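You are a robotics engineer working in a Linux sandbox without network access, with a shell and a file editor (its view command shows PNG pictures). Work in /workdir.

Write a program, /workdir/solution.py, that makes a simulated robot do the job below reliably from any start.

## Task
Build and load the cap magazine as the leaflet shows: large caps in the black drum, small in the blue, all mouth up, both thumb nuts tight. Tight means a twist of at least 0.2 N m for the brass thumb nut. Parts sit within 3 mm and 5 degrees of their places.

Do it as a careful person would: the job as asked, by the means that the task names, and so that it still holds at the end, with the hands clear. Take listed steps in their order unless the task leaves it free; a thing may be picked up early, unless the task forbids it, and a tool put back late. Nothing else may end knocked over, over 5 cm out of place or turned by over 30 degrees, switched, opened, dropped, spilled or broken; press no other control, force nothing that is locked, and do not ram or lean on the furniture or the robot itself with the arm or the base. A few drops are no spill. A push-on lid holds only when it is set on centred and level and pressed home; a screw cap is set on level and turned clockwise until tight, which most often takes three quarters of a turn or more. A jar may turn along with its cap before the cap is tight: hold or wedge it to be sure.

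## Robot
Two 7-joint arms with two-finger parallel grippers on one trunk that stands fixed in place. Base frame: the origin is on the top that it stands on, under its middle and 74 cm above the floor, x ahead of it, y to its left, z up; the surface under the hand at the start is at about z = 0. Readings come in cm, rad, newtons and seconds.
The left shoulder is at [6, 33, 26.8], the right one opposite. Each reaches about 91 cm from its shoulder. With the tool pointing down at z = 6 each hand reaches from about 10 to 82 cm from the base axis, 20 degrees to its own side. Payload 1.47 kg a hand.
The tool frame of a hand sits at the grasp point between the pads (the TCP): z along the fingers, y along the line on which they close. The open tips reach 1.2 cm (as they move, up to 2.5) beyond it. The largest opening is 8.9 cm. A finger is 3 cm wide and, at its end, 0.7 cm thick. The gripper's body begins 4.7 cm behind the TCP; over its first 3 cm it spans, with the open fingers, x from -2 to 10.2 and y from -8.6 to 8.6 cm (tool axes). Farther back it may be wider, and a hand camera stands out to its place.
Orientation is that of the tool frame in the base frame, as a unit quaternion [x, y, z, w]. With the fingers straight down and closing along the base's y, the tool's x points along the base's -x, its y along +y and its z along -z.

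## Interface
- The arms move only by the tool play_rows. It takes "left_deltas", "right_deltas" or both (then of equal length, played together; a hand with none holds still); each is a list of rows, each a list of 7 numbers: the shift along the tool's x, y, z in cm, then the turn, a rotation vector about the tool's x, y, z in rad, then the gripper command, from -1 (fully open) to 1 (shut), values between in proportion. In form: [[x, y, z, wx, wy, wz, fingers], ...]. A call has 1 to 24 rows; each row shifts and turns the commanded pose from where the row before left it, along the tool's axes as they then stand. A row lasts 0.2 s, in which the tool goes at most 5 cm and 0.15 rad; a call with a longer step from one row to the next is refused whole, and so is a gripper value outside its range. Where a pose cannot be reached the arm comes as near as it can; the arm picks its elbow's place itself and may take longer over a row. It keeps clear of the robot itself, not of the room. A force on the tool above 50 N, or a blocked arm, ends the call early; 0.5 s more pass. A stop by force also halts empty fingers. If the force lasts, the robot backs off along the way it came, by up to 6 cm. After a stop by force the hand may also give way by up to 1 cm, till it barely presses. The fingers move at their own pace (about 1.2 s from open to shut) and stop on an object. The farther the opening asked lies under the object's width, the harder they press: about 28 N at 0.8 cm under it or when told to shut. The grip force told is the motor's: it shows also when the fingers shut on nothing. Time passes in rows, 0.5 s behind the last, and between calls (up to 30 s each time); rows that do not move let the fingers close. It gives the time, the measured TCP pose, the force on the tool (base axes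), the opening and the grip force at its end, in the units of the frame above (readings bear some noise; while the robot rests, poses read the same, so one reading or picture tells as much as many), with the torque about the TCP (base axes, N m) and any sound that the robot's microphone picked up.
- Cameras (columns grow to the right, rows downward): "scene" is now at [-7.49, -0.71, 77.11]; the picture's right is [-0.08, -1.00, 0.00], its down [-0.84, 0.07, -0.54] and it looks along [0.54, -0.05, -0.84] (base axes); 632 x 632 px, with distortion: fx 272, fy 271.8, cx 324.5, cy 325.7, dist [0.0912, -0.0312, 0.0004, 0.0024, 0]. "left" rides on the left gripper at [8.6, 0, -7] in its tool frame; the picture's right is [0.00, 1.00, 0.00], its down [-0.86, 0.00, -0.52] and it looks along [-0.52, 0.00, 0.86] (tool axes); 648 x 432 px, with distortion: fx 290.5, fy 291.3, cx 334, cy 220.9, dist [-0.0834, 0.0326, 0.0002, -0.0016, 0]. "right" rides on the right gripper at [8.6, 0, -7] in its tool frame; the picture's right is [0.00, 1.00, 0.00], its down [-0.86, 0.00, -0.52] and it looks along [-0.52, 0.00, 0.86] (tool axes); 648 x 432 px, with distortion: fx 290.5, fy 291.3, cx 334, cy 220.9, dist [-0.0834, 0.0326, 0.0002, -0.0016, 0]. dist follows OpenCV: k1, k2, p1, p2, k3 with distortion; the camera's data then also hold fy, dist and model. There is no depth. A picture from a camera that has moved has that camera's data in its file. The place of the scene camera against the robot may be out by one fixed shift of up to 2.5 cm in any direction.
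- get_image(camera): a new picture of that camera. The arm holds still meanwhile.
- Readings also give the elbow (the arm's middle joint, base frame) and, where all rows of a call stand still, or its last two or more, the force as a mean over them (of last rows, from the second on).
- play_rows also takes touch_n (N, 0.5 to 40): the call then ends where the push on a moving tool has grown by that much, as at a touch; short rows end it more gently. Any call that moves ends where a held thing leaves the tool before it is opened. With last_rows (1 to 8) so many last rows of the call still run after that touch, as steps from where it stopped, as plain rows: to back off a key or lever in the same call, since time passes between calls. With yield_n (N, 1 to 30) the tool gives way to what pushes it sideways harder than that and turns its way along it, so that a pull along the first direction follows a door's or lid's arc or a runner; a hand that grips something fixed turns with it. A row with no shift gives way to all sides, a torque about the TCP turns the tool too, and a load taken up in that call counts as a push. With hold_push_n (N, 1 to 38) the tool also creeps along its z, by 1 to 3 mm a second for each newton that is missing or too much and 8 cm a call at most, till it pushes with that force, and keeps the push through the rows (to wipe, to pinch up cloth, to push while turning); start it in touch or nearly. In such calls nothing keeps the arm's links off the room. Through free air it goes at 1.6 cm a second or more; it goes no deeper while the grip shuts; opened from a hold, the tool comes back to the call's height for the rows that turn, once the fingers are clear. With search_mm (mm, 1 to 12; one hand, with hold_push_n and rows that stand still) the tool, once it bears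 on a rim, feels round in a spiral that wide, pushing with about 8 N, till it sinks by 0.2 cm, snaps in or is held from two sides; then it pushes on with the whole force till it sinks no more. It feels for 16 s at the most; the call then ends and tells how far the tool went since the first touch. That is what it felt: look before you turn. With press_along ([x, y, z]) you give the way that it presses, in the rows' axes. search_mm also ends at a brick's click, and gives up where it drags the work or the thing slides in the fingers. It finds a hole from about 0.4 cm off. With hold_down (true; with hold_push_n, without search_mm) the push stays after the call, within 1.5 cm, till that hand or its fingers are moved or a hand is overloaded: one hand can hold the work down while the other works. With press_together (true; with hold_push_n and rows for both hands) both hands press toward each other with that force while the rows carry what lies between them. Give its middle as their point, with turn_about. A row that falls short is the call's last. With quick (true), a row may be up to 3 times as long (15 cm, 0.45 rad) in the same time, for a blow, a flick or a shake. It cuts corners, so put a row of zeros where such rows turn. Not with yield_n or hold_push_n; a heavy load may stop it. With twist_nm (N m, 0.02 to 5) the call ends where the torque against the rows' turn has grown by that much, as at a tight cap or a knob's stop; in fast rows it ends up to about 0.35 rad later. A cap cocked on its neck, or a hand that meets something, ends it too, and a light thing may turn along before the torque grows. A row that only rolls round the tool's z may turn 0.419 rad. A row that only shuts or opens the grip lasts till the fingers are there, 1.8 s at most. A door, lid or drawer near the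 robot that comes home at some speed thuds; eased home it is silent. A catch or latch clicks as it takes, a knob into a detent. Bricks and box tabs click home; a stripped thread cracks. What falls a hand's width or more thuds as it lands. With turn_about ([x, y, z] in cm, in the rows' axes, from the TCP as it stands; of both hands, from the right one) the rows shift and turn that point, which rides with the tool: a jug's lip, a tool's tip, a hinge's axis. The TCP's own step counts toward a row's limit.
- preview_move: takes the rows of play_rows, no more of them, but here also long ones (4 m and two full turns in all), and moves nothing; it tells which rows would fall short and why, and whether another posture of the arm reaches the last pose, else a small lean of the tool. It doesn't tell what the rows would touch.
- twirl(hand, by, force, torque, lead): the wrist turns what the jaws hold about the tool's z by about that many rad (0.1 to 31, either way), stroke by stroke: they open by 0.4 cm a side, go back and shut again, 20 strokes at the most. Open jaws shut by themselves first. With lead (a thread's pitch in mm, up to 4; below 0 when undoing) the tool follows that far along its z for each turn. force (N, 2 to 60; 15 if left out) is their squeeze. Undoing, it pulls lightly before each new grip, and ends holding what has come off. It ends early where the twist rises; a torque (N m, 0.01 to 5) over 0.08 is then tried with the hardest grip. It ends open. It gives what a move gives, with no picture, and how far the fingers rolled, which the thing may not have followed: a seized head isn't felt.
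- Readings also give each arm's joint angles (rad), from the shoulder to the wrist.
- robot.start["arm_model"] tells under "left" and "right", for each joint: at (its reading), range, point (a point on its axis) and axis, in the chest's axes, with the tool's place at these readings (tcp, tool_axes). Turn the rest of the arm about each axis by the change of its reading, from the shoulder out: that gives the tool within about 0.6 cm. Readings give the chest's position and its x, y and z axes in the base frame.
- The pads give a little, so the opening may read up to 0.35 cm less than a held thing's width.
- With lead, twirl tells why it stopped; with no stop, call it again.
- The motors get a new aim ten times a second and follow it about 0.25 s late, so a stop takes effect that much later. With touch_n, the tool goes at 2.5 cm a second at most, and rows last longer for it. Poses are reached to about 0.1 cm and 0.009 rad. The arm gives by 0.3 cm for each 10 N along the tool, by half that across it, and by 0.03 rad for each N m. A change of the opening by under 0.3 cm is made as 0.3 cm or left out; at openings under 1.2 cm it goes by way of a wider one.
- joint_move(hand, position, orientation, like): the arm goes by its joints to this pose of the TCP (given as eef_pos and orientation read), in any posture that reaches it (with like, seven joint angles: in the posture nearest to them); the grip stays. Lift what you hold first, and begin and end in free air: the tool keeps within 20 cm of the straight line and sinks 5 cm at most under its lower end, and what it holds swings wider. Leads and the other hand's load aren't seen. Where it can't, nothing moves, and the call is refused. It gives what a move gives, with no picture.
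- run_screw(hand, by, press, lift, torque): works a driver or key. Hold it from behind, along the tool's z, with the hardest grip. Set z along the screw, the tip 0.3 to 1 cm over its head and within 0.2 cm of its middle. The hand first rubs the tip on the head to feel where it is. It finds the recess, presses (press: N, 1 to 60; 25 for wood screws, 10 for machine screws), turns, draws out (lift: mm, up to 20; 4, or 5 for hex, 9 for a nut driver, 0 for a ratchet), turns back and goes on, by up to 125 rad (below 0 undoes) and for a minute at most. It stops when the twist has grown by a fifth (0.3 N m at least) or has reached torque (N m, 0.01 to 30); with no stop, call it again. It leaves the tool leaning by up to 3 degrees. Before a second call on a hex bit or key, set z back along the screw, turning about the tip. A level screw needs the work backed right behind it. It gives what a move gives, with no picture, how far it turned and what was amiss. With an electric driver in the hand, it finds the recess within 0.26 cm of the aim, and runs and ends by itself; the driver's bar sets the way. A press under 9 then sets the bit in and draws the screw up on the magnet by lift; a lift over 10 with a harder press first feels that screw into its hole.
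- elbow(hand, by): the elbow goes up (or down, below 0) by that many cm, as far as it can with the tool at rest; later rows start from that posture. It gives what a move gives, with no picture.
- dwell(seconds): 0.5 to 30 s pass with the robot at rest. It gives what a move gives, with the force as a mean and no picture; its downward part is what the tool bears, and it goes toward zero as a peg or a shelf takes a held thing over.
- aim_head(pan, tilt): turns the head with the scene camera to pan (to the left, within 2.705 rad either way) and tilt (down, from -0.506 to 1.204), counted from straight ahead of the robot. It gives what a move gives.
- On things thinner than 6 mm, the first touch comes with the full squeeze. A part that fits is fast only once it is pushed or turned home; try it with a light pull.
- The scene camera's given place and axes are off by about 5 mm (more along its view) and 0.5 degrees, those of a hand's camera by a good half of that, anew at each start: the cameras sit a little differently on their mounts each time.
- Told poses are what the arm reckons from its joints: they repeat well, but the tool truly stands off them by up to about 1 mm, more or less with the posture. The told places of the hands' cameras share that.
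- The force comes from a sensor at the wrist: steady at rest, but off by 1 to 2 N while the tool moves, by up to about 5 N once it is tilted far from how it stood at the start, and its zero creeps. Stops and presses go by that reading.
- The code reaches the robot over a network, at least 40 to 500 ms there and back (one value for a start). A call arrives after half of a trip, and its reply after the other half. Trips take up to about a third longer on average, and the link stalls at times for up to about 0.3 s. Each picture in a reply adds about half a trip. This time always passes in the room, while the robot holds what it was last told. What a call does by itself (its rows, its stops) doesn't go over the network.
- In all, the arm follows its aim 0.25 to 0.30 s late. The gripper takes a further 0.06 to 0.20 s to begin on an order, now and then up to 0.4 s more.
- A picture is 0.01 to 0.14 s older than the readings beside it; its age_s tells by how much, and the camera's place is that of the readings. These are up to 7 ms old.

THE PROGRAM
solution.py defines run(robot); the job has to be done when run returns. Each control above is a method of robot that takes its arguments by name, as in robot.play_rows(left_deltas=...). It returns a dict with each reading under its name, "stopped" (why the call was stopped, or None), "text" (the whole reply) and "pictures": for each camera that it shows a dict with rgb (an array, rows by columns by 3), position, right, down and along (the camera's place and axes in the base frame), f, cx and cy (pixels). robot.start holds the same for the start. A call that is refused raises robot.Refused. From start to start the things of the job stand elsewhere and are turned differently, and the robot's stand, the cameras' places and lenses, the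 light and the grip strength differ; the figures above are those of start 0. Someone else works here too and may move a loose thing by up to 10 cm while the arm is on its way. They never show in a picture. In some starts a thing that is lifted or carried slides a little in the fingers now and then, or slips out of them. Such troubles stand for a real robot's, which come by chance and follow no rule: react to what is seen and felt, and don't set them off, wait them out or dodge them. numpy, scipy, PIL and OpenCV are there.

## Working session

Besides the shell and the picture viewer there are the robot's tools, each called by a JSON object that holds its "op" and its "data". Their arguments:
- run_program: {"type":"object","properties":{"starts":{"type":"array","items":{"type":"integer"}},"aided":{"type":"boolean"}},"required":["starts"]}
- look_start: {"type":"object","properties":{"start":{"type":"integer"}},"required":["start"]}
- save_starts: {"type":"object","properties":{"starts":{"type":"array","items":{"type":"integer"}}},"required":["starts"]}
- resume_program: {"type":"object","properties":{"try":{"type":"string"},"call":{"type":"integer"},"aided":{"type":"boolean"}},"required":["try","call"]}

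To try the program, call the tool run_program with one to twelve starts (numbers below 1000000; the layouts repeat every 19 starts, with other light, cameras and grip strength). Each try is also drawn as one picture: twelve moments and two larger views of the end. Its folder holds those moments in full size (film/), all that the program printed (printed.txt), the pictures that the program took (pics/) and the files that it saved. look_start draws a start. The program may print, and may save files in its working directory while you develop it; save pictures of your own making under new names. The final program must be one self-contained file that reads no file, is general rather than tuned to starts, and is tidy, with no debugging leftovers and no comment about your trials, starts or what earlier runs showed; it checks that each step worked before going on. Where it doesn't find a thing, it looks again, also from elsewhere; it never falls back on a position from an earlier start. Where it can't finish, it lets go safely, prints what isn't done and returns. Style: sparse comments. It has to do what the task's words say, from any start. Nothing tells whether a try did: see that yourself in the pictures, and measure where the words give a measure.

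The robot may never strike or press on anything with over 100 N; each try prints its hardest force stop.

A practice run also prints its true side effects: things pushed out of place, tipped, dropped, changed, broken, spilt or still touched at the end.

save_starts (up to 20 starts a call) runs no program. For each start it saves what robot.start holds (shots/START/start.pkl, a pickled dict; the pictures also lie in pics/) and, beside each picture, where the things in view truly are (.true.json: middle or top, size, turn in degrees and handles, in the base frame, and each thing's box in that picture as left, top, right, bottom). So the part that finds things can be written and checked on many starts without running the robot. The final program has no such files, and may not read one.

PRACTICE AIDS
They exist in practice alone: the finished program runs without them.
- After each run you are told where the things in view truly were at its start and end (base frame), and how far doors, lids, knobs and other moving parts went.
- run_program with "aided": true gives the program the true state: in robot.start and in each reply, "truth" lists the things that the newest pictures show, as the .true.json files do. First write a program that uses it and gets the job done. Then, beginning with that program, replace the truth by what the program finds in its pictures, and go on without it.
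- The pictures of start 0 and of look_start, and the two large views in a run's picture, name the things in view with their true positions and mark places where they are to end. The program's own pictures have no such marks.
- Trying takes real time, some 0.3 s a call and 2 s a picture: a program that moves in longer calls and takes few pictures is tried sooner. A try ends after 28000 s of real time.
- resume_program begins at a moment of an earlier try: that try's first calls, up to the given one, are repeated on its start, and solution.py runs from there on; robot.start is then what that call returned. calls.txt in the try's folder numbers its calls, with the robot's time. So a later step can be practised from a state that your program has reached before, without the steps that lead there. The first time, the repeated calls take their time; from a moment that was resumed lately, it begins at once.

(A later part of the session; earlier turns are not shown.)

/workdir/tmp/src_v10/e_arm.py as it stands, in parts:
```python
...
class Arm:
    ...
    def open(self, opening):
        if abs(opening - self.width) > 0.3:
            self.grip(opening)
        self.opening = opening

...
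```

```bash
cd /workdir && cat src/i_handle.py src/j_job.py
```

```text
# Taking and setting down.

TILTS = (0.0, -0.2, 0.2, -0.4, 0.4, -0.55, 0.55, -0.7, 0.7, -0.85)
SPARE = 0.9
# On a lying part's footing: the grip from which a quarter turn stands it up.
STAND_UP = frame((0.55, 0, 0.1)) @ hand_down(0.0, -1.08) @ frame((PAD, 0, -tip_length(0)))


def grasps(floor, width, tilt, offset=0.0, bite=0.25):
    """Tool poses over the origin, one for each spin, with the tips lowest at floor.

    The origin lies offset from the pads' middle, or else where tilted tips are higher by bite.
    """
    offset = offset or np.sign(tilt) * max(0.0, PAD - bite / max(np.tan(abs(tilt)), 0.01))
    height = floor + (PAD - abs(offset)) * np.sin(abs(tilt))
    return frame(height * UP) @ hand_down(SPINS, tilt) @ frame((-offset, 0, -tip_length(width)))


def footing(kind, poses, level=0.0):
    """Level frames under the middle of a part, with x the way that it leans."""
    middles = carried(poses, [(0, 0, kind.height / 2)])[..., 0, :]
    return frame(middles * (1, 1, 0) + level * UP) @ yawed(np.arctan2(poses[..., 1, 2], poses[..., 0, 2]))


def rescues(thing):
    """Ways to take a thing that can't go straight to its seat: cost, tool poses, width."""
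    kind, rise = thing.kind, thing.pose[2, 2]
    if kind.period:
        for tilt in TILTS[:5]:
            poses = thing.pose @ grasps(kind.floor, kind.width, tilt)
            yield 5 + 4 * abs(tilt), poses[abs(poses[:, 2, 1]) < 0.15], kind.width
        return
    foot, middle = footing(kind, thing.pose, thing.bottom), thing.middle[2] - thing.bottom
    floors, turns = (max(0.15, middle - 0.8), middle - 0.3, middle + 0.25), [(slice(None), np.pi / 2)]
    if abs(rise) < 0.95:
        turns = [(sorted({k, 12 - k, 12 + k, -k % 24}), SPINS[k]) for k in (0, 6, 2, 4)]
    if abs(rise) < 0.5:
        yield 1, (foot @ STAND_UP)[None], kind.width
    stances = [(0.0, shift) for shift in (0.0, -0.8, 0.8, -1.15, 1.15)] + [(tilt, 0.0) for tilt in TILTS[1:]]
    stances += [(tilt, np.copysign(1.15, tilt)) for tilt in TILTS[1:5]]
    for floor, (spins, turn), (tilt, shift) in itertools.product(floors[:2 + (abs(rise) > 0.3)], turns, stances):
        skew = np.arcsin(np.sqrt(max(0.0, 1 - rise ** 2)) * np.sin(turn))
        width = kind.width * np.cos(skew) + kind.height * np.sin(skew)
        cost = 8 + 6 * floor + 2 * abs(tilt) + abs(shift) + np.sin(skew) + 3 * np.sin(2 * skew)
        poses = foot @ grasps(floor, width, tilt, shift, 0.9 if rise > 0.5 else 0.25)[spins]
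        yield cost + 6 * (rise < -0.5 and -0.8 < tilt < 0.5), poses, width


def squeezed(kind, pose, width):
    """A part's pose in the tool frame once the pads have centred it and, by its sides, turned it into their plane."""
    middle, axis = Thing(kind, pose).middle, pose[:3, 2]
    normal = cross(axis, unit(axis * (1, 0, 1)))
    turn = unit(normal) * np.arcsin(min(1.0, abs(axis[1]))) * (abs(width - kind.width) < 0.2)
    return frame(middle * (1, 0, 1), turn) @ frame(-middle) @ pose


@dataclass(eq=False)
class Plan:
    cost: float
    arm: Arm
    grasp: np.ndarray
    width: float
    end: np.ndarray = None      # the thing's pose in its seat; without one it goes to a free spot
    shift: np.ndarray = None    # the way that the hand drags it, if it can't be gripped


class Handler(Surveyor):

    def __init__(self, robot):
        super().__init__(robot)
        self.load = None        # what the hand holds, with its pose in the tool frame
        self.retreat = None     # the height from which the hand came down

    def effort(self, arm, thing, picks, width):
        """What it costs to take a thing by each of these tool poses."""
        cost = self.strain(arm, picks, width + SPARE, self.obstacles(arm, thing), LIFT)
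        for tried in self.tried:
            alike = abs((picks - tried) * (2, 2, 2, 1)) < 0.8
            cost += 2 * alike.all((1, 2)) + 2 * alike[..., 2:].all((1, 2))
        return cost + 0.2 * self.travel(arm, backed(picks, LIFT))

    def plan_move(self, thing, goal, tilts, hover):
        """The easiest way to take a thing that stands on the table and put it at a goal, or None."""
        kind, best = thing.kind, None
        steps = np.arange(len(SPINS))
        fitting = (steps[:, None] - steps) % max(1, round(kind.period / SPINS[1])) == 0
        for tilt, arm in itertools.product(tilts, self.arms):
            if best and best.cost < 4 * abs(tilt):
                break
            holds = grasps(kind.floor, kind.width, tilt)
            picks, puts = thing.pose @ holds, goal @ holds
            take = self.effort(arm, thing, picks, kind.width) + 1.5 * (kind is COVER) * np.sin(SPINS) ** 2
            if np.isfinite(take).any():
                put = self.strain(arm, puts, kind.width + SPARE, self.obstacles(arm, thing), hover)
                roll = posture(arm.side, picks)[0][:, 6, None] - posture(arm.side, puts)[0][:, 6]
                cost = np.where(fitting, take[:, None] + put + 0.35 * abs(roll) + 4 * abs(tilt), np.inf)
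                i, j = np.unravel_index(cost.argmin(), cost.shape)
                if cost[i, j] < (best.cost if best else np.inf):
                    best = Plan(cost[i, j], arm, picks[i], kind.width, goal @ yawed(SPINS[j] - SPINS[i]))
        return best

    def plan_rescue(self, thing):
        best = None
        for (bias, picks, width), arm in itertools.product(rescues(thing), self.arms):
            if best is None or bias < best.cost:
                cost = bias + self.effort(arm, thing, picks, width)
                if cost.min() < (best.cost if best else np.inf):
                    best = Plan(cost.min(), arm, picks[cost.argmin()], width)
        return best

    def plan_drag(self, thing):
        """A way to draw a part into the open with the closed finger tips on top of it; it rolls half as far."""
        body, around, best = carried(thing.pose, thing.kind.shell), self.table.obstacles(thing), None
        top, around = footing(thing.kind, thing.pose, body[:, 2].max()), around[around[:, 7] > thing.bottom + 0.3]
        stances = [(0.0, offset) for offset in (0.0, -0.6, 0.6, -1.0, 1.0)]
        stances += [(tilt, np.copysign(1.4, tilt)) for tilt in TILTS[1:7]]
        for (tilt, offset), sense in itertools.product(stances, (-1, 1)):
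            behind = 0.3 if tilt else PAD - sense * offset
            lengths = np.minimum(3, 2 * behind / (abs(np.sin(SPINS)) + 1e-6))
            shifts = sense * lengths[:, None] * (top @ yawed(SPINS))[:, :3, 0]
            room = np.array([beside(body + share * shifts[:, None], around).min(-1) for share in (0, 0.15, 0.5)])
            bias = np.where(room.min(0) > min(room[0, 0], 0.3) - 0.1, 6 / (0.5 + room[2].clip(0)), np.inf)
            bias += 4 * abs(tilt) + 3 * (abs(offset) + (abs(thing.pose[2, 2]) < 0.5)) * abs(np.cos(SPINS))
            poses = top @ grasps(0.0, 0.0, tilt, offset)
            for arm in self.arms if bias.min() < (best.cost if best else np.inf) else ():
                cost = bias + self.effort(arm, thing, poses, -SPARE)
                cost += self.strain(arm, frame(shifts) @ poses, 0.0, self.obstacles(arm, thing))
                if cost.min() < (best.cost if best else np.inf):
                    best = Plan(cost.min(), arm, poses[cost.argmin()], thing.kind.width, shift=shifts[cost.argmin()])
        return best

    def examine(self, arm, thing):
        """Looks at a thing from close by and gives it anew, measured finely."""
        view = arm.look()
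        if thing.on_table or not (thing.kind.period or thing.located):
            thing.quality = 0.0
            self.table.absorb(view)
        found = min(self.table.like(thing.kind), key=lambda t: apart(t.pose, thing.pose), default=None)
        if found is not None and apart(found.pose, thing.pose) < 3:
            guesses = (found, thing) if self.table.same_place(found, thing) else (found,)
            pose, score = max((refine(view, guess) for guess in guesses), key=lambda fit: fit[1])
            if score > found.kind.clear:
                found.pose, found.quality = pose, score
            if score > found.kind.clear or found.quality > 0 and not (found.upright and found.on_table):
                return found
            self.table.forget(found)
        self.table.forget(thing)
        raise Trouble(f"the {thing.kind.name} is not where it was")

    def approach(self, thing, plan, planner):
        """Brings a hand over a thing, ready to take it."""
        try:
            for looks in range(1, 6):
                arm = plan.arm
                self.use(arm)
                arm.open(plan.width + SPARE)
                self.go(arm, backed(plan.grasp, LIFT))
                expected = thing.middle
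                thing = self.examine(arm, thing)
                anew = planner(thing)
                if anew is None:
                    break
                plan = anew
                near = self.travel(arm, backed(plan.grasp, LIFT)) < (0.5 if plan.end is not None else 0.2)
                near &= plan.arm is arm and dot(arm.pose[:3, 2], plan.grasp[:3, 2]) > 0.95
                if np.linalg.norm(thing.middle - expected) < 0.8 and (near or plan.end is None and looks > 3):
                    return thing, plan
            raise Trouble(f"there is no way to take the {thing.kind.name}")
        finally:
            self.tried.append(plan.grasp)

    def descend(self, arm, thing, goal, width):
        """Comes down around or onto a thing; gives the height by which the hand stayed short."""
        arm.open(width + SPARE)
        tips = carried(goal, box((-PAD, PAD), (0,), (tip_length(width),)))[:, 2].min()
        self.go(arm, backed(goal, carried(thing.pose, thing.kind.body)[:, 2].max() + 0.8 - tips))
        if not arm.reaches(goal):
            self.barred.append(goal)
            raise Trouble(f"the {thing.kind.name} is too near the robot")
        self.retreat = goal[2, 3] + LIFT + 0.8 * (not thing.on_table)
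        thing.disturbed, thing.located = True, False
        short = arm.lower(goal, 0.5, touch_n=5)
        if short > 0.5:
            raise Trouble(f"the fingers met something at the {thing.kind.name}")
        return short

    def pinch(self, arm, thing, grasp, width):
        short, kind = self.descend(arm, thing, grasp, width), thing.kind
        arm.grip((kind.width if thing.upright else min(kind.width, kind.height)) - SPARE)
        return short

    def drag(self, thing, plan):
        arm = plan.arm
        self.descend(arm, thing, plan.grasp, -SPARE)
        arm.follow(np.array([arm.pose] * 4), hold_push_n=4)
        arm.slide(frame(plan.shift) @ arm.pose, 0.4, hold_push_n=4)
        self.release(arm)
        thing.pose, thing.quality = frame(plan.shift / 2) @ thing.pose, 0.0
        self.table.absorb(arm.look())

    def steady(self, arm, cap, floor, bearing):
        """Pinches a cap along a bearing and lets go again, which rights it if it leans that way."""
        width, spins = cap.kind.width + 0.3, abs(np.cos(SPINS)) < 0.55
        spot = frame(place_of(cap.pose)) @ yawed(bearing)
        stances = [(0.0, -0.8), (0.0, 0.8), *[(tilt, 0.0) for tilt in TILTS[:7]]]
        picks = np.concatenate([spot @ grasps(floor, width, tilt, offset)[spins] for tilt, offset in stances])
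        cost = self.effort(arm, cap, picks, width + 0.5) + 8 * abs(picks[:, 2, 0]) + 0.5 * apart(picks, spot)
        cost += 9 * abs(picks[:, :3, 1] @ spot[:3, 1])
        if np.isfinite(cost).any():
            self.tried.append(picks[cost.argmin()])
            self.pinch(arm, cap, self.tried[-1], width)
            self.release(arm)

    def take(self, thing, plan):
        arm, kind = plan.arm, thing.kind
        if plan.end is not None and kind in CAPS and thing.disturbed:
            self.steady(arm, thing, kind.floor, yaw_of(plan.grasp))
        short = self.pinch(arm, thing, plan.grasp, plan.width)
        if not arm.holds or plan.end is not None and (short > 0.3 or abs(arm.width + 0.04 - kind.width) > 0.2):
            arm.grip(plan.width + SPARE)
            raise Trouble(f"the fingers did not close well on a {kind.name}")
        self.table.loose.remove(thing)
        self.load = Thing(kind, squeezed(kind, np.linalg.inv(arm.pose) @ thing.pose, arm.width))

    def back_off(self, arm):
        retreat, self.retreat = self.retreat, None
        unhindered(arm.slide(backed(arm.pose, retreat - arm.pose[2, 3]), 1.5))

    def check_load(self, arm):
        if not arm.holds:
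            raise Trouble(f"the {self.load.kind.name} has left the fingers")

    def lift(self, arm):
        self.back_off(arm)
        self.check_load(arm)

    def carry(self, arm, goal):
        load = self.load
        self.go(arm, goal @ np.linalg.inv(load.pose), carried(load.pose, load.kind.shell))
        self.check_load(arm)
        self.retreat = arm.pose[2, 3]

    def release(self, arm):
        if arm.holds:
            arm.grip(arm.width + SPARE)
        self.load, self.retreat = None, arm.pose[2, 3] + LIFT + 0.5
        self.back_off(arm)

    def free_place(self, arm, tilt):
        """A pose on the table for the load with the tool at a tilt, or None; lying, it must be fit to be stood up."""
        kind, table = self.load.kind, self.table
        held = Thing(kind, hand_down(0.0, tilt) @ self.load.pose)
        rest = frame(-held.middle * (1, 1, 0) - held.bottom * UP) @ held.pose
        handy = (apart(frame(table.spots), table.bench) < 36) & (beside(table.spots, KEEP_OUT) > 8)
        spots = table.spots[table.bare & handy]
        spots = spots[beside(spots, table.obstacles()) > kind.solids[0][2] + 2]
        ends = (frame(spots)[:, None] @ yawed(SPINS) @ rest).reshape(-1, 4, 4)
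        tools, onward = ends @ np.linalg.inv(self.load.pose), footing(kind, ends) @ STAND_UP
        lying = abs(rest[2, 2]) < 0.65
        cost = 0.3 * self.travel(arm, tools) + 0.05 * apart(ends, table.bench)
        cost[posture(arm.side, tools)[1] < 0] = np.inf
        if lying:
            cost += 9 * (np.max([posture(side, onward)[1] for side in SHOULDERS], axis=0) < 0.4)
        for tried in self.tried:
            cost += 2 * (apart(ends, tried) < 3)
        best = np.argsort(cost)[:500]
        room = beside(carried(ends[best], kind.shell[::3]), table.obstacles()).min(-1, initial=99)
        cost = cost[best] + self.strain(arm, tools[best], arm.width + SPARE, self.obstacles(arm), LIFT)
        cost += np.where(room > 1, 6 / np.maximum(room, 1), np.inf)
        if lying:
            cost += np.min([np.minimum(12, self.strain(hand, onward[best], 4.0, self.obstacles(hand), LIFT)
                                       + 2 * (hand is not arm)) for hand in self.arms], axis=0)
        return ends[best[cost.argmin()]] if np.isfinite(cost).any() else None

    def set_down(self, arm):
        """Puts the load on a free spot of the table: upright if the grip allows that, or else so that it lies."""
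        x, y, z = self.load.pose[:3, 2]
        upright, present = np.arctan2(-x, -z), np.arcsin(-arm.pose[2, 0])
        lying = wrap(upright + np.pi / 2, np.pi)
        toppling = lying - np.copysign((0.3, 0.55), lying - present) if abs(upright - present) > 2.6 else ()
        tilts = (upright, lying, *toppling, present) if abs(y) < 0.2 else (present,)
        places = (self.free_place(arm, tilt) for tilt in tilts if abs(tilt) < 1.2)
        end = next((place for place in places if place is not None), None)
        if end is None:
            raise Trouble(f"there is no room for the {self.load.kind.name}")
        self.carry(arm, raised(end, LIFT))
        goal = end @ np.linalg.inv(self.load.pose)
        if not arm.slide(raised(goal, 1.6), 1.0, touch_n=4):
            arm.lower(raised(goal, -0.3), 0.25, touch_n=3)
        self.table.loose.append(Thing(self.load.kind, end, 0.0))
        self.release(arm)
        self.table.absorb(arm.look())

    def tidy(self):
        """After a mishap: gets the hand clear, and puts down what it still holds."""
        arm = self.active
        if self.load and self.mishap is None:
            self.mishap = arm.pose
        if self.load and not arm.holds:
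            self.load = None
            self.table.doubt(place_of(arm.pose), 14)
        if arm.holds and not self.load:
            arm.grip(arm.width + SPARE)
        if self.retreat is not None:
            self.back_off(arm)
        if self.load:
            self.set_down(arm)


# The job.

TWIST, THREAD_MM = 0.3, 1.25
LEAN_LIMITS = np.radians([3, 3, 3, 3.5, 4, 4, 4.5, 5])


class Assembler(Handler):

    @staticmethod
    def hover(seat):
        """The height of a part's foot over the table before it is lowered into its seat."""
        return max(seat.mouth, POST_TOP) + 0.8

    @staticmethod
    def depth(seat, floor):
        """How far down a part's foot is brought, with the finger tips floor over that."""
        return max(seat.pose[2, 3], seat.mouth + 0.1 - floor) if seat.kind in CAPS else seat.pose[2, 3] - 0.1

    @staticmethod
    def perched(pose, seat):
        """Whether a part in this pose is a nut on the tip of its stud."""
        return seat.kind is NUT and apart(pose, seat.pose) < 0.5 and pose[2, 3] > NUT_FOOT

    def plan(self, thing, seat):
        depth = self.depth(seat, seat.kind.floor - 0.1)
        move = None
        if thing.kind is seat.kind and thing.upright and (thing.on_table or self.perched(thing.pose, seat)):
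            move = self.plan_move(thing, raised(seat.pose, depth - seat.pose[2, 3]),
                                  TILTS[:1] if seat.kind is NUT else TILTS, self.hover(seat) - depth)
        rescue = None if move and move.cost < 15 else self.plan_rescue(thing)
        return min(filter(None, (move, rescue)), key=lambda plan: plan.cost, default=None)

    def choose(self, seat):
        """A thing to take next, its plan and its planner.

        Strays on the magazine come first, then the near and easy parts, then what hems them in; dragging comes last.
        """
        table, planner = self.table, partial(self.plan, seat=seat)
        parts = sorted(table.like(seat.kind), key=lambda t: (t.on_table, apart(t.pose, self.active.pose)))
        options = [(-20 * (not t.on_table and (t.located or t.kind not in CAPS)), t, planner) for t in parts]
        for reach, other in itertools.product((1.5, 3.5), table.loose):
            near = any(beside(thing.middle, prisms_of(other.kind, other.pose)) < reach for thing in parts)
            options += [(20 + 2 * reach, other, planner)] * (near and other.kind not in (HOLDER, seat.kind))
        options += [(36, thing, self.plan_drag) for thing in parts if not seat.kind.period]
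        least, best = np.inf, None
        for bias, thing, planner in options:
            plan = planner(thing) if least > max(bias, 0) + 2.5 else None
            if plan and bias + plan.cost < least:
                least, best = bias + plan.cost, (thing, plan, planner)
        if best is None:
            for thing in parts:
                table.forget(thing)
            raise Trouble(f"there is no way to take a {seat.kind.name}")
        return best

    def push_home(self, arm, seat, end):
        """Lowers the load into its seat, feeling for the way in if it meets a rim."""
        load, kind, view = self.load, seat.kind, arm.look()
        load.pose = np.linalg.inv(arm.pose) @ fit_held(view, kind, arm.pose @ load.pose)
        if kind in CAPS:
            view.hide([carried(arm.pose @ load.pose, kind.body)], 1)
            end = frame(0.7 * pocket_shift(view, seat)) @ end
        floor = carried(np.linalg.inv(load.pose), box((-PAD, PAD), (0,), (tip_length(kind.width),)))[:, 2].min()
        level = raised(end, -end[2, 3]) @ np.linalg.inv(load.pose)
        inside = seat.pose[2, 3] + 0.3 if kind.period else seat.mouth - 0.17
        arm.lower(raised(level, seat.mouth + 0.35), 1.0, touch_n=5)
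        arm.lower(raised(level, self.depth(seat, floor)), 0.25, touch_n=5)
        for _ in range(1 + (kind in DRUMS)):
            self.check_load(arm)
            if (arm.pose @ load.pose)[2, 3] > inside:
                arm.feel(4, 8)
        self.check_load(arm)
        if (arm.pose @ load.pose)[2, 3] > inside:
            raise Trouble(f"the {kind.name} does not go into its place")

    def twirl(self, arm, seat, way):
        """Turns a nut on (1) or off (-1) until something stops it; gives the reason and how far the fingers rolled."""
        lowest, rolled = NUT.floor + tip_length(NUT.width), 0.0
        for _ in range(7):
            stopped = arm.call("twirl", hand=arm.side, by=31 * way, force=15, torque=TWIST if way > 0 else 1.0,
                               lead=THREAD_MM * way)
            arm.opening = arm.width if arm.width > NUT.width + 0.3 else NUT.width - SPARE
            rolled += self.readings.get("fingers rolled", 0.0)
            if stopped:
                return stopped, rolled
            unwind = -arm.joints[6] * np.sign(SHOULDERS[arm.side][1])
            centred = raised(frame(place_of(seat.pose)), max(lowest, arm.pose[2, 3] - NUT_FOOT))
            arm.follow(line(arm.pose, centred @ hand_down(yaw_of(arm.pose) + unwind), 3.0, unwind))
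        return "", rolled

    def tighten(self, arm, seat):
        stopped, rolled = self.twirl(arm, seat, 1)
        cocked = rolled < 22 and (arm.pose @ self.load.pose)[2, 3] > NUT_FOOT + 0.45
        if cocked or "twist" not in stopped:
            self.twirl(arm, seat, -1)
            raise Trouble("the thumb nut does not run down its stud")

    def confirm(self, seats, view=None):
        """Looks, if need be from several sides, whether the parts are in their seats; empties those that fail."""
        middle = np.mean([place_of(seat.pose) for seat in seats], axis=0)
        for roll in (None, -1.6, 1.6):
            view = view or self.view_of([self.active], middle, 20, roll)
            seats, view = [seat for seat in seats if not (view and sits(view, seat))], None
            if not seats:
                return True
        for seat in seats:
            seat.filled = False
            if not seat.kind.period:
                self.table.loose.append(Thing(seat.kind, raised(seat.pose, 0.3), 0.0))
        return False

    def straighten(self, drum, limit, roll):
        """Rights the caps that lean in a drum, and turns the drum back if it has turned; tells whether all was well."""
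        caps = [s for s in self.table.mounted if s.kind in CAPS and apart(s.pose, drum.pose) < POCKET_RING + 0.1]
        middle = place_of(drum.pose) + 2.2 * UP
        views = self.views_around(middle, 15, 0.3, roll)
        if not views:
            return False
        for view in views:
            view.hide([carried(post, POST[POST[:, 2] > BASE_TOP]) for post in self.table.posts])
        shifts, leans = np.swapaxes([stance(views, cap) for cap in caps], 0, 1)
        turns = dot(shifts, np.array([cap.pose[:3, 1] for cap in caps])) / POCKET_RING
        pinches = [(cap, lean) for cap, lean in zip(caps, leans) if np.linalg.norm(lean) > limit]
        if abs(turns.mean()) > 0.8 * limit:
            pinches.append((caps[abs(turns).argmax()], caps[abs(turns).argmax()].pose[:3, 1]))
        drum.askew = bool(pinches)
        for cap, way in pinches:
            self.steady(self.active, cap, cap.kind.height - 0.6, np.arctan2(way[1], way[0]))
        return not pinches

    def advance(self, seat):
        """Takes a part for a seat and mounts it, or lays it ready for that."""
        thing, plan = self.approach(*self.choose(seat))
        if plan.shift is not None:
            self.drag(thing, plan)
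            return
        arm = plan.arm
        self.take(thing, plan)
        if plan.end is None:
            self.lift(arm)
            self.set_down(arm)
            return
        if not self.perched(arm.pose @ self.load.pose, seat):
            self.lift(arm)
            self.carry(arm, raised(plan.end, self.hover(seat) - plan.end[2, 3]))
        self.push_home(arm, seat, plan.end)
        if seat.kind is NUT:
            self.tighten(arm, seat)
        seat.filled, self.tried, self.barred = True, [], []
        self.release(arm)
        view = arm.look()
        if seat.kind in CAPS and not sits(view, seat, 0.2):
            self.steady(arm, seat, seat.kind.height - 0.6, yaw_of(seat.pose) + np.pi / 2)
            view = arm.look()
        self.confirm([seat], view)

    def fill(self, seat):
        """Mounts a part; a cover that has fallen is only laid ready, since it may have struck the caps."""
        for _ in range(18):
            with self.attempt():
                self.tidy()
                if seat.filled or not self.seek(seat):
                    break
                if seat.kind is COVER and any(cover.disturbed and cover.on_table for cover in self.table.like(COVER)):
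                    break
                self.advance(seat)
        return seat.filled

    def build(self, seats):
        """Fills seats in their order and makes sure of them."""
        for limit, roll in zip(LEAN_LIMITS, itertools.cycle((0.0, 0.6, -0.6))):
            if not all(self.fill(seat) for seat in seats):
                break
            with self.attempt():
                present = self.confirm([seat for seat in seats if not seat.kind.period])
                if present and all([self.straighten(seat, limit, roll) for seat in seats if seat.kind in DRUMS]):
                    break
        return all(seat.filled for seat in seats)

    def work(self):
        self.survey()
        seats = self.table.seats
        under_cover = [seat.kind for seat in seats].index(COVER)
        for _ in range(6):
            if not self.build(seats[:under_cover]):
                break
            for cover in self.table.like(COVER):
                cover.disturbed = False
            if self.build(seats[under_cover:]) or self.table.covered:
                break

    def withdraw(self):
        if self.active is not None:
            for step in (self.tidy, self.tidy, self.park):
                with self.attempt():
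                    step()

    def report(self):
        seats = self.table.seats if self.table else []
        empty = Counter(seat.kind.name for seat in seats if not seat.filled)
        faults = [f"{count} x {name} not mounted" for name, count in empty.items()]
        faults += [f"the {seat.kind.name} or a cap in it may be askew" for seat in seats if seat.askew]
        if seats and not faults:
            print("The magazine is built and loaded, and both thumb nuts are tight.")
        else:
            print(f"Not done: {'; '.join(faults) or 'nothing is mounted'}.")
            if self.troubles:
                print(f"Last trouble: {self.troubles[-1]}")


def run(robot):
    job = Assembler(robot)
    try:
        with job.attempt():
            job.work()
    finally:
        job.withdraw()
        job.report()
```

```bash
cd /workdir && python - <<'E'
import glob
for d in sorted(glob.glob('runs/040_start*')):
    s=''
    for l in open(d+'/calls.txt'):
        n=l.split()[-1]
        s+={'joint_move':'J','get_image':'i','play_rows':'.','twirl':'T','dwell':'d','aim_head':'H','preview_move':'p','elbow':'E'}.get(n,'?')
    print(d[-4:],s)
E
```

```text
1000 JJiJJiJiJiJi.JJiJiJiJi.Ji.p....i....iJi.p......iJiJi..i.p........i.i.p....i....i.Ji.p....i....iJi.p....i....iJi.p.....JiJiJi.Ji.p........iJi.Jp....Jp....i....iJi.p....i....iJJ.JJi.p....i....iJ.i.p....J.i....iJ.i.p....i....i.JiJiJiJiJiJi..J.i.i.p....i....iJ.i.p....i....iJi.p....i....i..Ji.p........i.i.J.i.p........i.J.i.p........i.J.iJp....Jp....i....iJi.p........i.iJp....Jp....i....i.JiJiJiJiJiJiJi.Ji.p....i.....i.Ji.p....i..T.T.T.i.Ji.p....i..T.T.T.i.Ji.J
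1001 JJiJ.iJiJiJiJJJiJiJiJiJiJiJ.Ji.p....i....iJi.p....i....i.Ji.p....i....iJ.i.p....i....i.J.i.p....i....iJ..i.p....J.i....iJi.p....i....iJi.p....i....iJ.i.p....i....iJ.i.p.....i.Ji.Ji.p....i....iJi.p....i....iJiJp....Jp....i....iJi.p....i....iJi.p....JiJiJi.Ji.p........i.J.i.p........iJi.Jp....Jp....i....i..i.iJiJiJiJiJi.Ji.p....i....i.i.p....i..T.T.i.Ji.p....i...T.T.T.i..i.J
1002 JJiJJiJiJiJiJJJiJiJiJiJJiJiJi.Ji.p....i....iJi.p....i....i.Ji.p....i....iJi.p....i....iJ.i.p....i....iJi.p....i....iJi.p....i....iJi.p....i....iJi.p....i....iJ.i.p....i....iJ.i.p....i....iJi.p....i....iJi.p....i....iJi.p....i....i..iJiJiJiJiJiJi.Ji.p....i.....i.i.p....i..T.T.T.i..i.p....i..T.T.T.i.Ji.J
1003 JJiJJiJiJiJi.JJiJiJiJi..i.p....i....iJi.p....i....i.J...i.p....i....i.J.i.p....i....iJ.i.p....i....iJi.p....i....iJi.p....i....iJi.Ji.Ji.p....i....i..p....iJi.p....i....iJJ.Ji.p....i....i.J.i.p....i....iJi.p....i....iJi.p....i....iJi.p....J.i.....iJ.p....i..iJiJiJiJiJiJi.Ji.p....i....i.i.p....i..T.T.T.i.Ji.p....i..T.T.T.i..i.J
1004 JJiJJiJiJiJi.JiJiJiJiJiJi.Ji.p....i....iJi.p....i....i.Ji.p....i....iJ.i.p....i....iJi.p....i....iJi.p....i....iJi.p....i....iJi.p....i....i.J.i.p....i....iJ.i.p....i....iJ.i.p....i....i.J.Ji.p....i....iJi.p....i....iJi.p....i....i..iJiJiJi..p.....JiJiJi.iJiJiJiJiJiJi.Ji.p....i....iJJ.JJi.p....i..T.T.i.Ji.p....i..T.T.T.i..iJ
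1005 JJiJJiJiJiJiJJJiJiJiJi.Ji.p....i....iJi.p....i.....i.J.i.p....i....iJ.i.p....i....iJi.p....i....iJi.p....i....iJi.p....i....iJi.p....i....iJi.p....i....iJi.p....i....i.J.i.p....i....iJi.p....i....iJi.p....i....iJi.p....i....i.JiJiJiJiJiJiJi.Ji.p....i.....i.J.i.p....i...T.T.T.i.Ji.p....i..T.T.T.i..iJ
1006 JJiJJiJiJiJiJJJiJiJiJi.Ji.p....i....iJi.p....i.....i.Ji.p....i....iJ.i.p....i....iJ.i.p....i....iJi.p....i....iJi.p....i....iJi.p....i....iJi.p....i....iJ.i.p....i....i.J.i.p....i....i.i.p....i....i..i.iJi.Ji.p....i....i.i.p....i....i.Ji.iJiJiJiJiJi.Ji.p....i....iJi.p....i..T.T.T.i.J.i.p........iJ.JJi.p....i..T.T.i..i..
1007 JJiJJiJiJiJJJiJiJiJiJiJi.Ji.p....i....iJ.i.p....i.....i.J.i.p....i....iJi.p....i....iJ.i.p....i....iJi.p....i....iJi.p....i....iJi.p....i....iJ.i.p....i....iJ.i.p....i....iJ.i.p....i....iJi.p....i....iJi.p....i....i.J.Ji.p....i....i..iJiJiJiJiJiJi..i.p....i....iJi..p....i..T.T.i.Ji.p....i..T.T.T.i..iJ
1008 JJiJJiJiJiJiJJJiJiJiJiJJi.Ji.p....i....iJi.p....i.....i..J.i.p....i....iJi.p....i....i.J.i.p....i....iJi.p....i....iJi.p....i....iJ.JJi.p....i....iJi.p....i....iJJJi.p....i....i.J.i.p....i....i.i.p....i....i.i.p....J.i....i..p....i.Ji..i.i.iJp........i.iJp....Jp....i....i.Ji.iJiJiJiJiJi.J.p.....JiJiJiJiJiJiJi..p......iJiJiJiJiJiJi.Ji.p....i....iJi.p....i..T.T.T.i.J.i.p....J.....i.i.p........i.J.JJi.p....i..T.T.T.i..i..
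1009 JJiJJiJiJiJiJJJiJiJiJiJiJi.JJi.p....i....iJi.p....i....i.Ji.p....i....iJ.i.p....i....iJi.p....i....iJi.p....i....iJi.p....i....iJi.p....i....iJi.p....i.....iJi.p....i....iJi.p....i....iJ.i.p....i....i.J.i.p....i....iJi.i.p....i....i.JiJiJiJiJiJiJi.Ji.p....i....iJ.i.p........i.J.JJi.p....i..T.T.T.i..i.p...JJ....i.i.p....i..T.T.i..i..
1010 JJiJJiJiJi..JJiJiJiJi.Ji.p....i....iJi.p....i....i.Ji.p....i....iJi.p....i....iJ.i.p....i....iJi.p....i....iJi.p....i....iJi.p....i....iJ.i.p....i....iJ.i.p....i....iJi.p....i....iJiJi.Jp....Jp....i....iJJ.Ji.p....i....iJi.p....i....i.JiJiJiJiJiJiJi.J.i.p....i....i.i.p....i..T.T.T.i.Ji.p....i..T.T.T.i..iJJ
1011 JJiJJiJiJi..J.iJiJi.Ji.p....i.....iJ.i.p....i....i.Ji.p....i....i.i.i.p....i....i.J.i.p....i....iJi.p....i....iJi.p....i....iJi.p....i....i.J.i.p....JiJiJi.Ji.p....i....iJi.p....i....iJi.p....i....iJi.p....i....iJ.i.p....i....iJi.p........i.J.i.p....J.....i.iJp....Jp....i....i..iJiJiJiJiJiJi.Ji.p.....JiJiJi.iJiJiJiJiJiJiJi.Ji.p....i.....i.i.p....i..T.T.T.i.J.i.p....i..T.T.T.i.Ji.J
```

```bash
cd /workdir && grep -n "troubles" -B12 -A12 src/g_moves.py src/h_survey.py src/e_arm.py | head -150; grep -n "raise Trouble" src/*.py
```

```text
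src/g_moves.py-6-LIFT = 4.2
src/g_moves.py-7-
src/g_moves.py-8-
src/g_moves.py-9-class Mover:
src/g_moves.py-10-    """Moves one arm at a time over the table while the other one is parked."""
src/g_moves.py-11-
src/g_moves.py-12-    def __init__(self, robot):
src/g_moves.py-13-        self.robot = robot
src/g_moves.py-14-        self.readings = dict(robot.start)
src/g_moves.py-15-        self.arms = [Arm(robot, side, self.readings) for side in SHOULDERS]
src/g_moves.py-16-        self.active = None
src/g_moves.py-17-        self.table = None
src/g_moves.py:18:        self.berths, self.troubles = {}, []
src/g_moves.py-19-        self.barred = []        # tool poses that turned out to be out of reach
src/g_moves.py-20-        self.tried = []         # grips tried since a part was last mounted
src/g_moves.py-21-        self.mishap = None      # where a load was lost or would not go in
src/g_moves.py-22-
src/g_moves.py-23-    @contextmanager
src/g_moves.py-24-    def attempt(self):
src/g_moves.py-25-        """Ends a block at a trouble, or at readings that make no sense, and notes why."""
src/g_moves.py-26-        try:
src/g_moves.py-27-            yield
src/g_moves.py-28-        except (Trouble, self.robot.Refused, LookupError, ValueError, cv2.error) as trouble:
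src/g_moves.py:29:            self.troubles.append(str(trouble))
src/g_moves.py-30-
src/g_moves.py-31-    def other(self, arm):
src/g_moves.py-32-        return self.arms[1 - self.arms.index(arm)]
src/g_moves.py-33-
src/g_moves.py-34-    @staticmethod
src/g_moves.py-35-    def folded(arm, outward):
src/g_moves.py-36-        bearing = outward * np.sign(SHOULDERS[arm.side][1])
src/g_moves.py-37-        return frame(SHOULDERS[arm.side] * (1, 1, 0)) @ yawed(bearing) @ frame((31, 0, 39)) @ hand_down(np.pi)
src/g_moves.py-38-
src/g_moves.py-39-    def parking(self, arm):
src/g_moves.py-40-        """A pose in which an arm is out of the other's way, and the room that it takes there."""
src/g_moves.py-41-        if arm not in self.berths:
src/e_arm.py:30:        raise Trouble(stopped)
src/g_moves.py:129:        raise Trouble("there is no free way")
src/g_moves.py:146:            raise Trouble("the arm fell short")
src/g_moves.py:163:            raise Trouble("there is no place to look from")
src/h_survey.py:26:        raise Trouble("the base and the leaflet are not to be seen")
src/h_survey.py:50:                raise Trouble(f"the {arm.side} camera does not see the base's screws")
src/h_survey.py:53:            raise Trouble("the cameras do not agree on the base")
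src/h_survey.py:67:            raise Trouble("the labels on the base are not to be seen")
src/i_handle.py:150:        raise Trouble(f"the {thing.kind.name} is not where it was")
src/i_handle.py:170:            raise Trouble(f"there is no way to take the {thing.kind.name}")
src/i_handle.py:181:            raise Trouble(f"the {thing.kind.name} is too near the robot")
src/i_handle.py:186:            raise Trouble(f"the fingers met something at the {thing.kind.name}")
src/i_handle.py:223:            raise Trouble(f"the fingers did not close well on a {kind.name}")
src/i_handle.py:233:            raise Trouble(f"the {self.load.kind.name} has left the fingers")
src/i_handle.py:287:            raise Trouble(f"there is no room for the {self.load.kind.name}")
src/j_job.py:55:            raise Trouble(f"there is no way to take a {seat.kind.name}")
src/j_job.py:76:            raise Trouble(f"the {kind.name} does not go into its place")
src/j_job.py:98:            raise Trouble("the thumb nut does not run down its stud")
```

```bash
cd /workdir && cat src/h_survey.py && cat build.sh
```

```text
# Getting to know the table.

class Surveyor(Mover):

    def fold_arms(self):
        for arm in self.arms:
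            goal = self.folded(arm, 0.0)
            try:
                arm.swing(goal)
            except Refusal:
                arm.slide(frame(place_of(goal)) @ hand_down(yaw_of(arm.pose)), 4.5)
                arm.swing(goal)

    def find_bench(self):
        for aim in (None, (0.0, 1.0), (0.5, 0.9), (-0.5, 0.9), (0.0, 0.7)):
            if aim:
                self.robot.aim_head(pan=aim[0], tilt=aim[1])
            view = View(self.robot.get_image(camera="scene")["pictures"]["scene"])
            view.grade()
            base = find_base(view)
            found = None if base is None else find_leaflet(view, base)
            if found:
                return Table(*found)
        raise Trouble("the base and the leaflet are not to be seen")

    def calibrate_cameras(self):
        """Looks at the base's screws with each hand from several sides; gives the views."""
        table, views, sights = self.table, [], []
        arms = sorted(self.arms, key=lambda a: -np.linalg.norm(SHOULDERS[a.side] - place_of(table.bench)))
        self.active = arms[1]
        for arm in arms:
            good = 0
            for roll, distance in ((2.2, 27), (0.0, 22), (-2.2, 30), (-1.1, 24), (1.1, 24), (0.0, 32)):
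                view = self.view_of([arm], place_of(table.bench), distance, roll)
                if view is None:
                    continue
                ways = np.vstack([slides(2.5, 0.05), (0, 0, 0.6, 0, 0, 0)])
                bench, score, _ = view.fit(table.bench, [BASE.body], ways, view.orange)
                screws = find_screws(view, bench) if score > 0.35 else []
                sights += [(arm.side, view, index, view.project(place)) for index, place in screws]
                views.append((arm, view))
                good += len(screws) > 2
                if screws:
                    table.bench = raised(bench, -bench[2, 3])
                if good == 3:
                    break
            if good < 2:
                raise Trouble(f"the {arm.side} camera does not see the base's screws")
        table.bench, fixes, error = calibrate(sights, table.bench)
        if error > 0.8:
            raise Trouble("the cameras do not agree on the base")
        for arm, view in views:
            arm.offset, arm.mount = fixes[arm.side]
            view.correct(arm.offset, arm.mount)
        return [view for _, view in views]

    def read_labels(self, views):
        """The sign of the base's y at the end that the blue label marks."""
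        blue = np.zeros(len(LABELS))
        for view, (index, label) in itertools.product(views, enumerate(LABELS)):
            pixels = view.project(carried(self.table.bench, label + box((-0.3, 0, 0.3), np.linspace(-1, 1, 7), (0,))))
            colour = view.sample(view.colour, pixels)
            blue[index] += ((colour[:, 2] - colour[:, 0] > 0.5) * view.sample(view.open, pixels)).sum()
        if blue.max() < 5:
            raise Trouble("the labels on the base are not to be seen")
        return np.sign(LABELS[blue.argmax(), 1])

    def view_of(self, arms, target, distance, roll=None, slant=-0.3):
        """A picture of a place from a distance, or None if no hand gets there."""
        with self.attempt():
            arm, pose = self.lookout(arms, target, distance, roll, slant)
            self.use(arm)
            arm.open(OPEN)
            self.go(arm, pose)
            return arm.look()
        return None

    def views_around(self, target, distance, slant=-0.3, roll=0.0):
        views = (self.view_of([self.active], target, distance, roll + turn, slant) for turn in (-2, 0, 2))
        return list(filter(None, views))

    def search(self, kinds, around, looks):
        """Looks over the parts of the table not seen yet, nearest first, until no thing of these kinds is missing."""
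        table = self.table
        table.unseen &= beside(table.spots, table.furniture()) > 1.5
        table.unseen &= clearance(np.insert(table.spots, 3, 0, axis=1)[:, None], np.vstack([MAST, COLUMNS])) > 1.5
        for _ in range(looks):
            if not table.missing(kinds) or not table.unseen.any():
                break
            spots = table.spots[table.unseen]
            crowd = (np.linalg.norm(spots[:, None] - spots, axis=-1) < 12).sum(1)
            first = spots[(np.linalg.norm((spots - around)[:, :2], axis=1) - 3 * np.sqrt(crowd)).argmin()]
            table.unseen &= np.linalg.norm(table.spots - first, axis=1) > 4
            view = self.view_of(self.arms, first, 33)
            if view:
                table.absorb(view)

    def locate(self, seat, near):
        """Looks from several sides for a drum or the cover, which may have fallen onto something or into its seat."""
        table, kind = self.table, seat.kind
        for _ in range(2):
            views = self.views_around(near, 25)
            if len(views) < 2:
                return
            for view in views:
                table.absorb(view)
            thing = find_leaning(views, kind, near)
            if thing.quality > 0.5 and apart(thing.pose, frame(near)) < 7:
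                break
            near = place_of(thing.pose) * (1, 1, 0)
        if thing.quality > 0.5:
            seat.filled = abs(thing.pose - seat.pose)[:3, 2:].max() < 0.25 and any(sits(view, seat) for view in views)
            table.loose = [other for other in table.loose if other.kind is not kind] + [thing] * (not seat.filled)

    def sift(self, kind, near):
        """Looks from several sides for a cap that may have fallen onto the magazine or into a pocket."""
        table, spot = self.table, frame(near * (1, 1, 0))
        views = self.views_around(place_of(spot) + 3 * UP, 17, 0.0)
        if len(views) < 2:
            return
        for seat in table.seats:
            if seat.kind in CAPS and apart(seat.pose, spot) < 8:
                seat.filled = seat.filled + sum(sits(view, seat) for view in views) > 1
        table.loose = [t for t in table.loose if t.on_table or t.kind not in CAPS or apart(t.pose, spot) > 7]
        if sum(seat.kind is kind for seat in table.mounted) == kind.count:
            return
        for view in views:
            table.absorb(view, kind)
        for view in views:
            view.hide([carried(t.pose, t.kind.body) for t in table.loose if t.on_table and not t.kind.period])
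        thing = find_tumbled(views, kind, place_of(spot))
        if thing.quality > 0.66 and sum(apart(tried, thing.pose) < 3 for tried in self.tried) < 4:
            table.loose = [t for t in table.loose if t.on_table or t.kind not in CAPS or apart(t.pose, spot) > 7]
            table.loose.append(thing)

    def seek(self, seat):
        """Looks for the parts for a seat whose place is not known; tells whether one is needed and at hand."""
        table, kind, base = self.table, seat.kind, place_of(self.table.bench)
        mishap, self.mishap = self.mishap, None
        near = place_of(self.active.pose if mishap is None else mishap) * (1, 1, 0)
        if kind.period and table.missing([kind], lambda thing: thing.on_table):
            self.locate(seat, near)
        if kind in CAPS and mishap is not None:
            self.sift(kind, near)
        for target, distance, roll in ((near, 24, None), (base, 24, -1.6), (near, 30, 0.0), (base, 24, 1.6)):
            view = table.missing([kind]) and self.view_of([self.active], target, distance, roll)
            if view:
                table.absorb(view)
        self.search([kind], near, 4)
        for place in [t.middle for t in table.like(kind) if not t.on_table][:2] + list(place_of(table.posts)):
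            if kind in CAPS and table.missing([kind], lambda thing: thing.on_table or thing.located):
                self.sift(kind, place)
        if table.missing([kind]) and not table.like(kind):
            table.doubt(near, 200)
            self.search([kind], near, 24)
        return not seat.filled and bool(table.like(kind))

    def survey(self):
        self.fold_arms()
        self.table = table = self.find_bench()
        views = self.calibrate_cameras()
        for view in views:
            table.absorb(view)
        self.search(LOOSE, carried(table.bench, [(-8, 0, 0)])[0], 14)
        table.lay_out(self.read_labels(views))
        for thing in table.loose:
            thing.disturbed = False
#!/bin/bash
# build.sh [final | exp file]
cd /workdir
cat src/[a-y]_*.py > solution.py
if [ "$1" != final ]; then cat src/z_dev.py >> solution.py; [ -n "$1" ] && cat "$1" >> solution.py; fi
python -m py_compile solution.py && wc -l solution.py
```

```bash
cd /workdir && python - <<'E'
p='src/j_job.py'
s=open(p).read()
old='''            print(f"Not done: {'; '.join(faults) or 'nothing is mounted'}.")
            if self.troubles:
                print(f"Last trouble: {self.troubles[-1]}")
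'''
new='''            print(f"Not done: {'; '.join(faults) or 'nothing is mounted'}.")
        for trouble, count in Counter(self.troubles).items():
            print(f"On the way, {count} x: {trouble}")
'''
assert s.count(old)==1
open(p,'w').write(s.replace(old,new))
E
./build.sh final && diff solution.py tmp/final_v10.py; md5sum solution.py; cp solution.py tmp/final_v11.py; cp -r src tmp/src_v11; sed -n 20,60p src/e_arm.py
```

```text
2021 solution.py
2010,2011c2010,2011
<         for trouble, count in Counter(self.troubles).items():
<             print(f"On the way, {count} x: {trouble}")
---
>             if self.troubles:
>                 print(f"Last trouble: {self.troubles[-1]}")
50c079da83079007a987c63d77b618fb  solution.py
class Trouble(Exception):
    """A step went wrong in a way that another attempt may put right."""


class Refusal(Trouble):
    """The robot would not do what was asked, and has not moved."""


def unhindered(stopped):
    if stopped:
        raise Trouble(stopped)


def hand_down(yaw=0.0, tilt=0.0):
    """Fingers down; the camera is toward the robot at yaw 0 and sinks as the tilt grows."""
    return yawed(yaw) @ pitched(np.pi - np.asarray(tilt, float))


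def tip_length(width):
    return np.interp(width, (2.2, 3.1, 4.4, 6.7, 8.9), (2.51, 2.47, 2.35, 1.96, 1.22))


def finger_clouds(width):
    """Convex pieces of the gripper that its own camera sees, in the tool frame."""
    half, tip = width / 2, tip_length(width)
    clouds = [box((-2.1, 2.1), (-4.4, 4.4), (-4.9, -7))]
    for s in (-1, 1):
        clouds += [box((-PAD, PAD), (s * half, s * (half + 0.65)), (tip, tip - 4.3)),
                   box((-1, 1), (s * half, s * (half + 1.2)), (tip - 1.2, tip - 4.3)),
                   np.r_[box((-PAD, PAD), (s * half, s * (half + 1.6)), (tip - 3.9, tip - 5.3)),
                         box((-PAD, PAD), (s * 1.2, s * 3), (-6.5,))],
                   np.r_[box((-0.8, 0.8), (s * half, s * (half + 1.6)), (tip - 4.4,)),
                         box((-0.8, 0.8), (s * (0.75 * half + 5.1),), (-4.2 - 0.1 * width, -5.4))]]
    return clouds


def hand_balls(width):
    """Points and balls (x, y, z, radius) that cover the hand, in the tool frame."""
    half, tip = width / 2, tip_length(width)
    side = [(x, y, tip - z, 0) for x, y, z in box(np.linspace(-PAD, PAD, 5), (half, half + 0.65), (0, 0.9))]
    side += [(x, y, tip - z, 0) for x, y, z in box((-PAD, PAD), (half, half + 0.65), (1.8, 2.8, 3.8))]
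```

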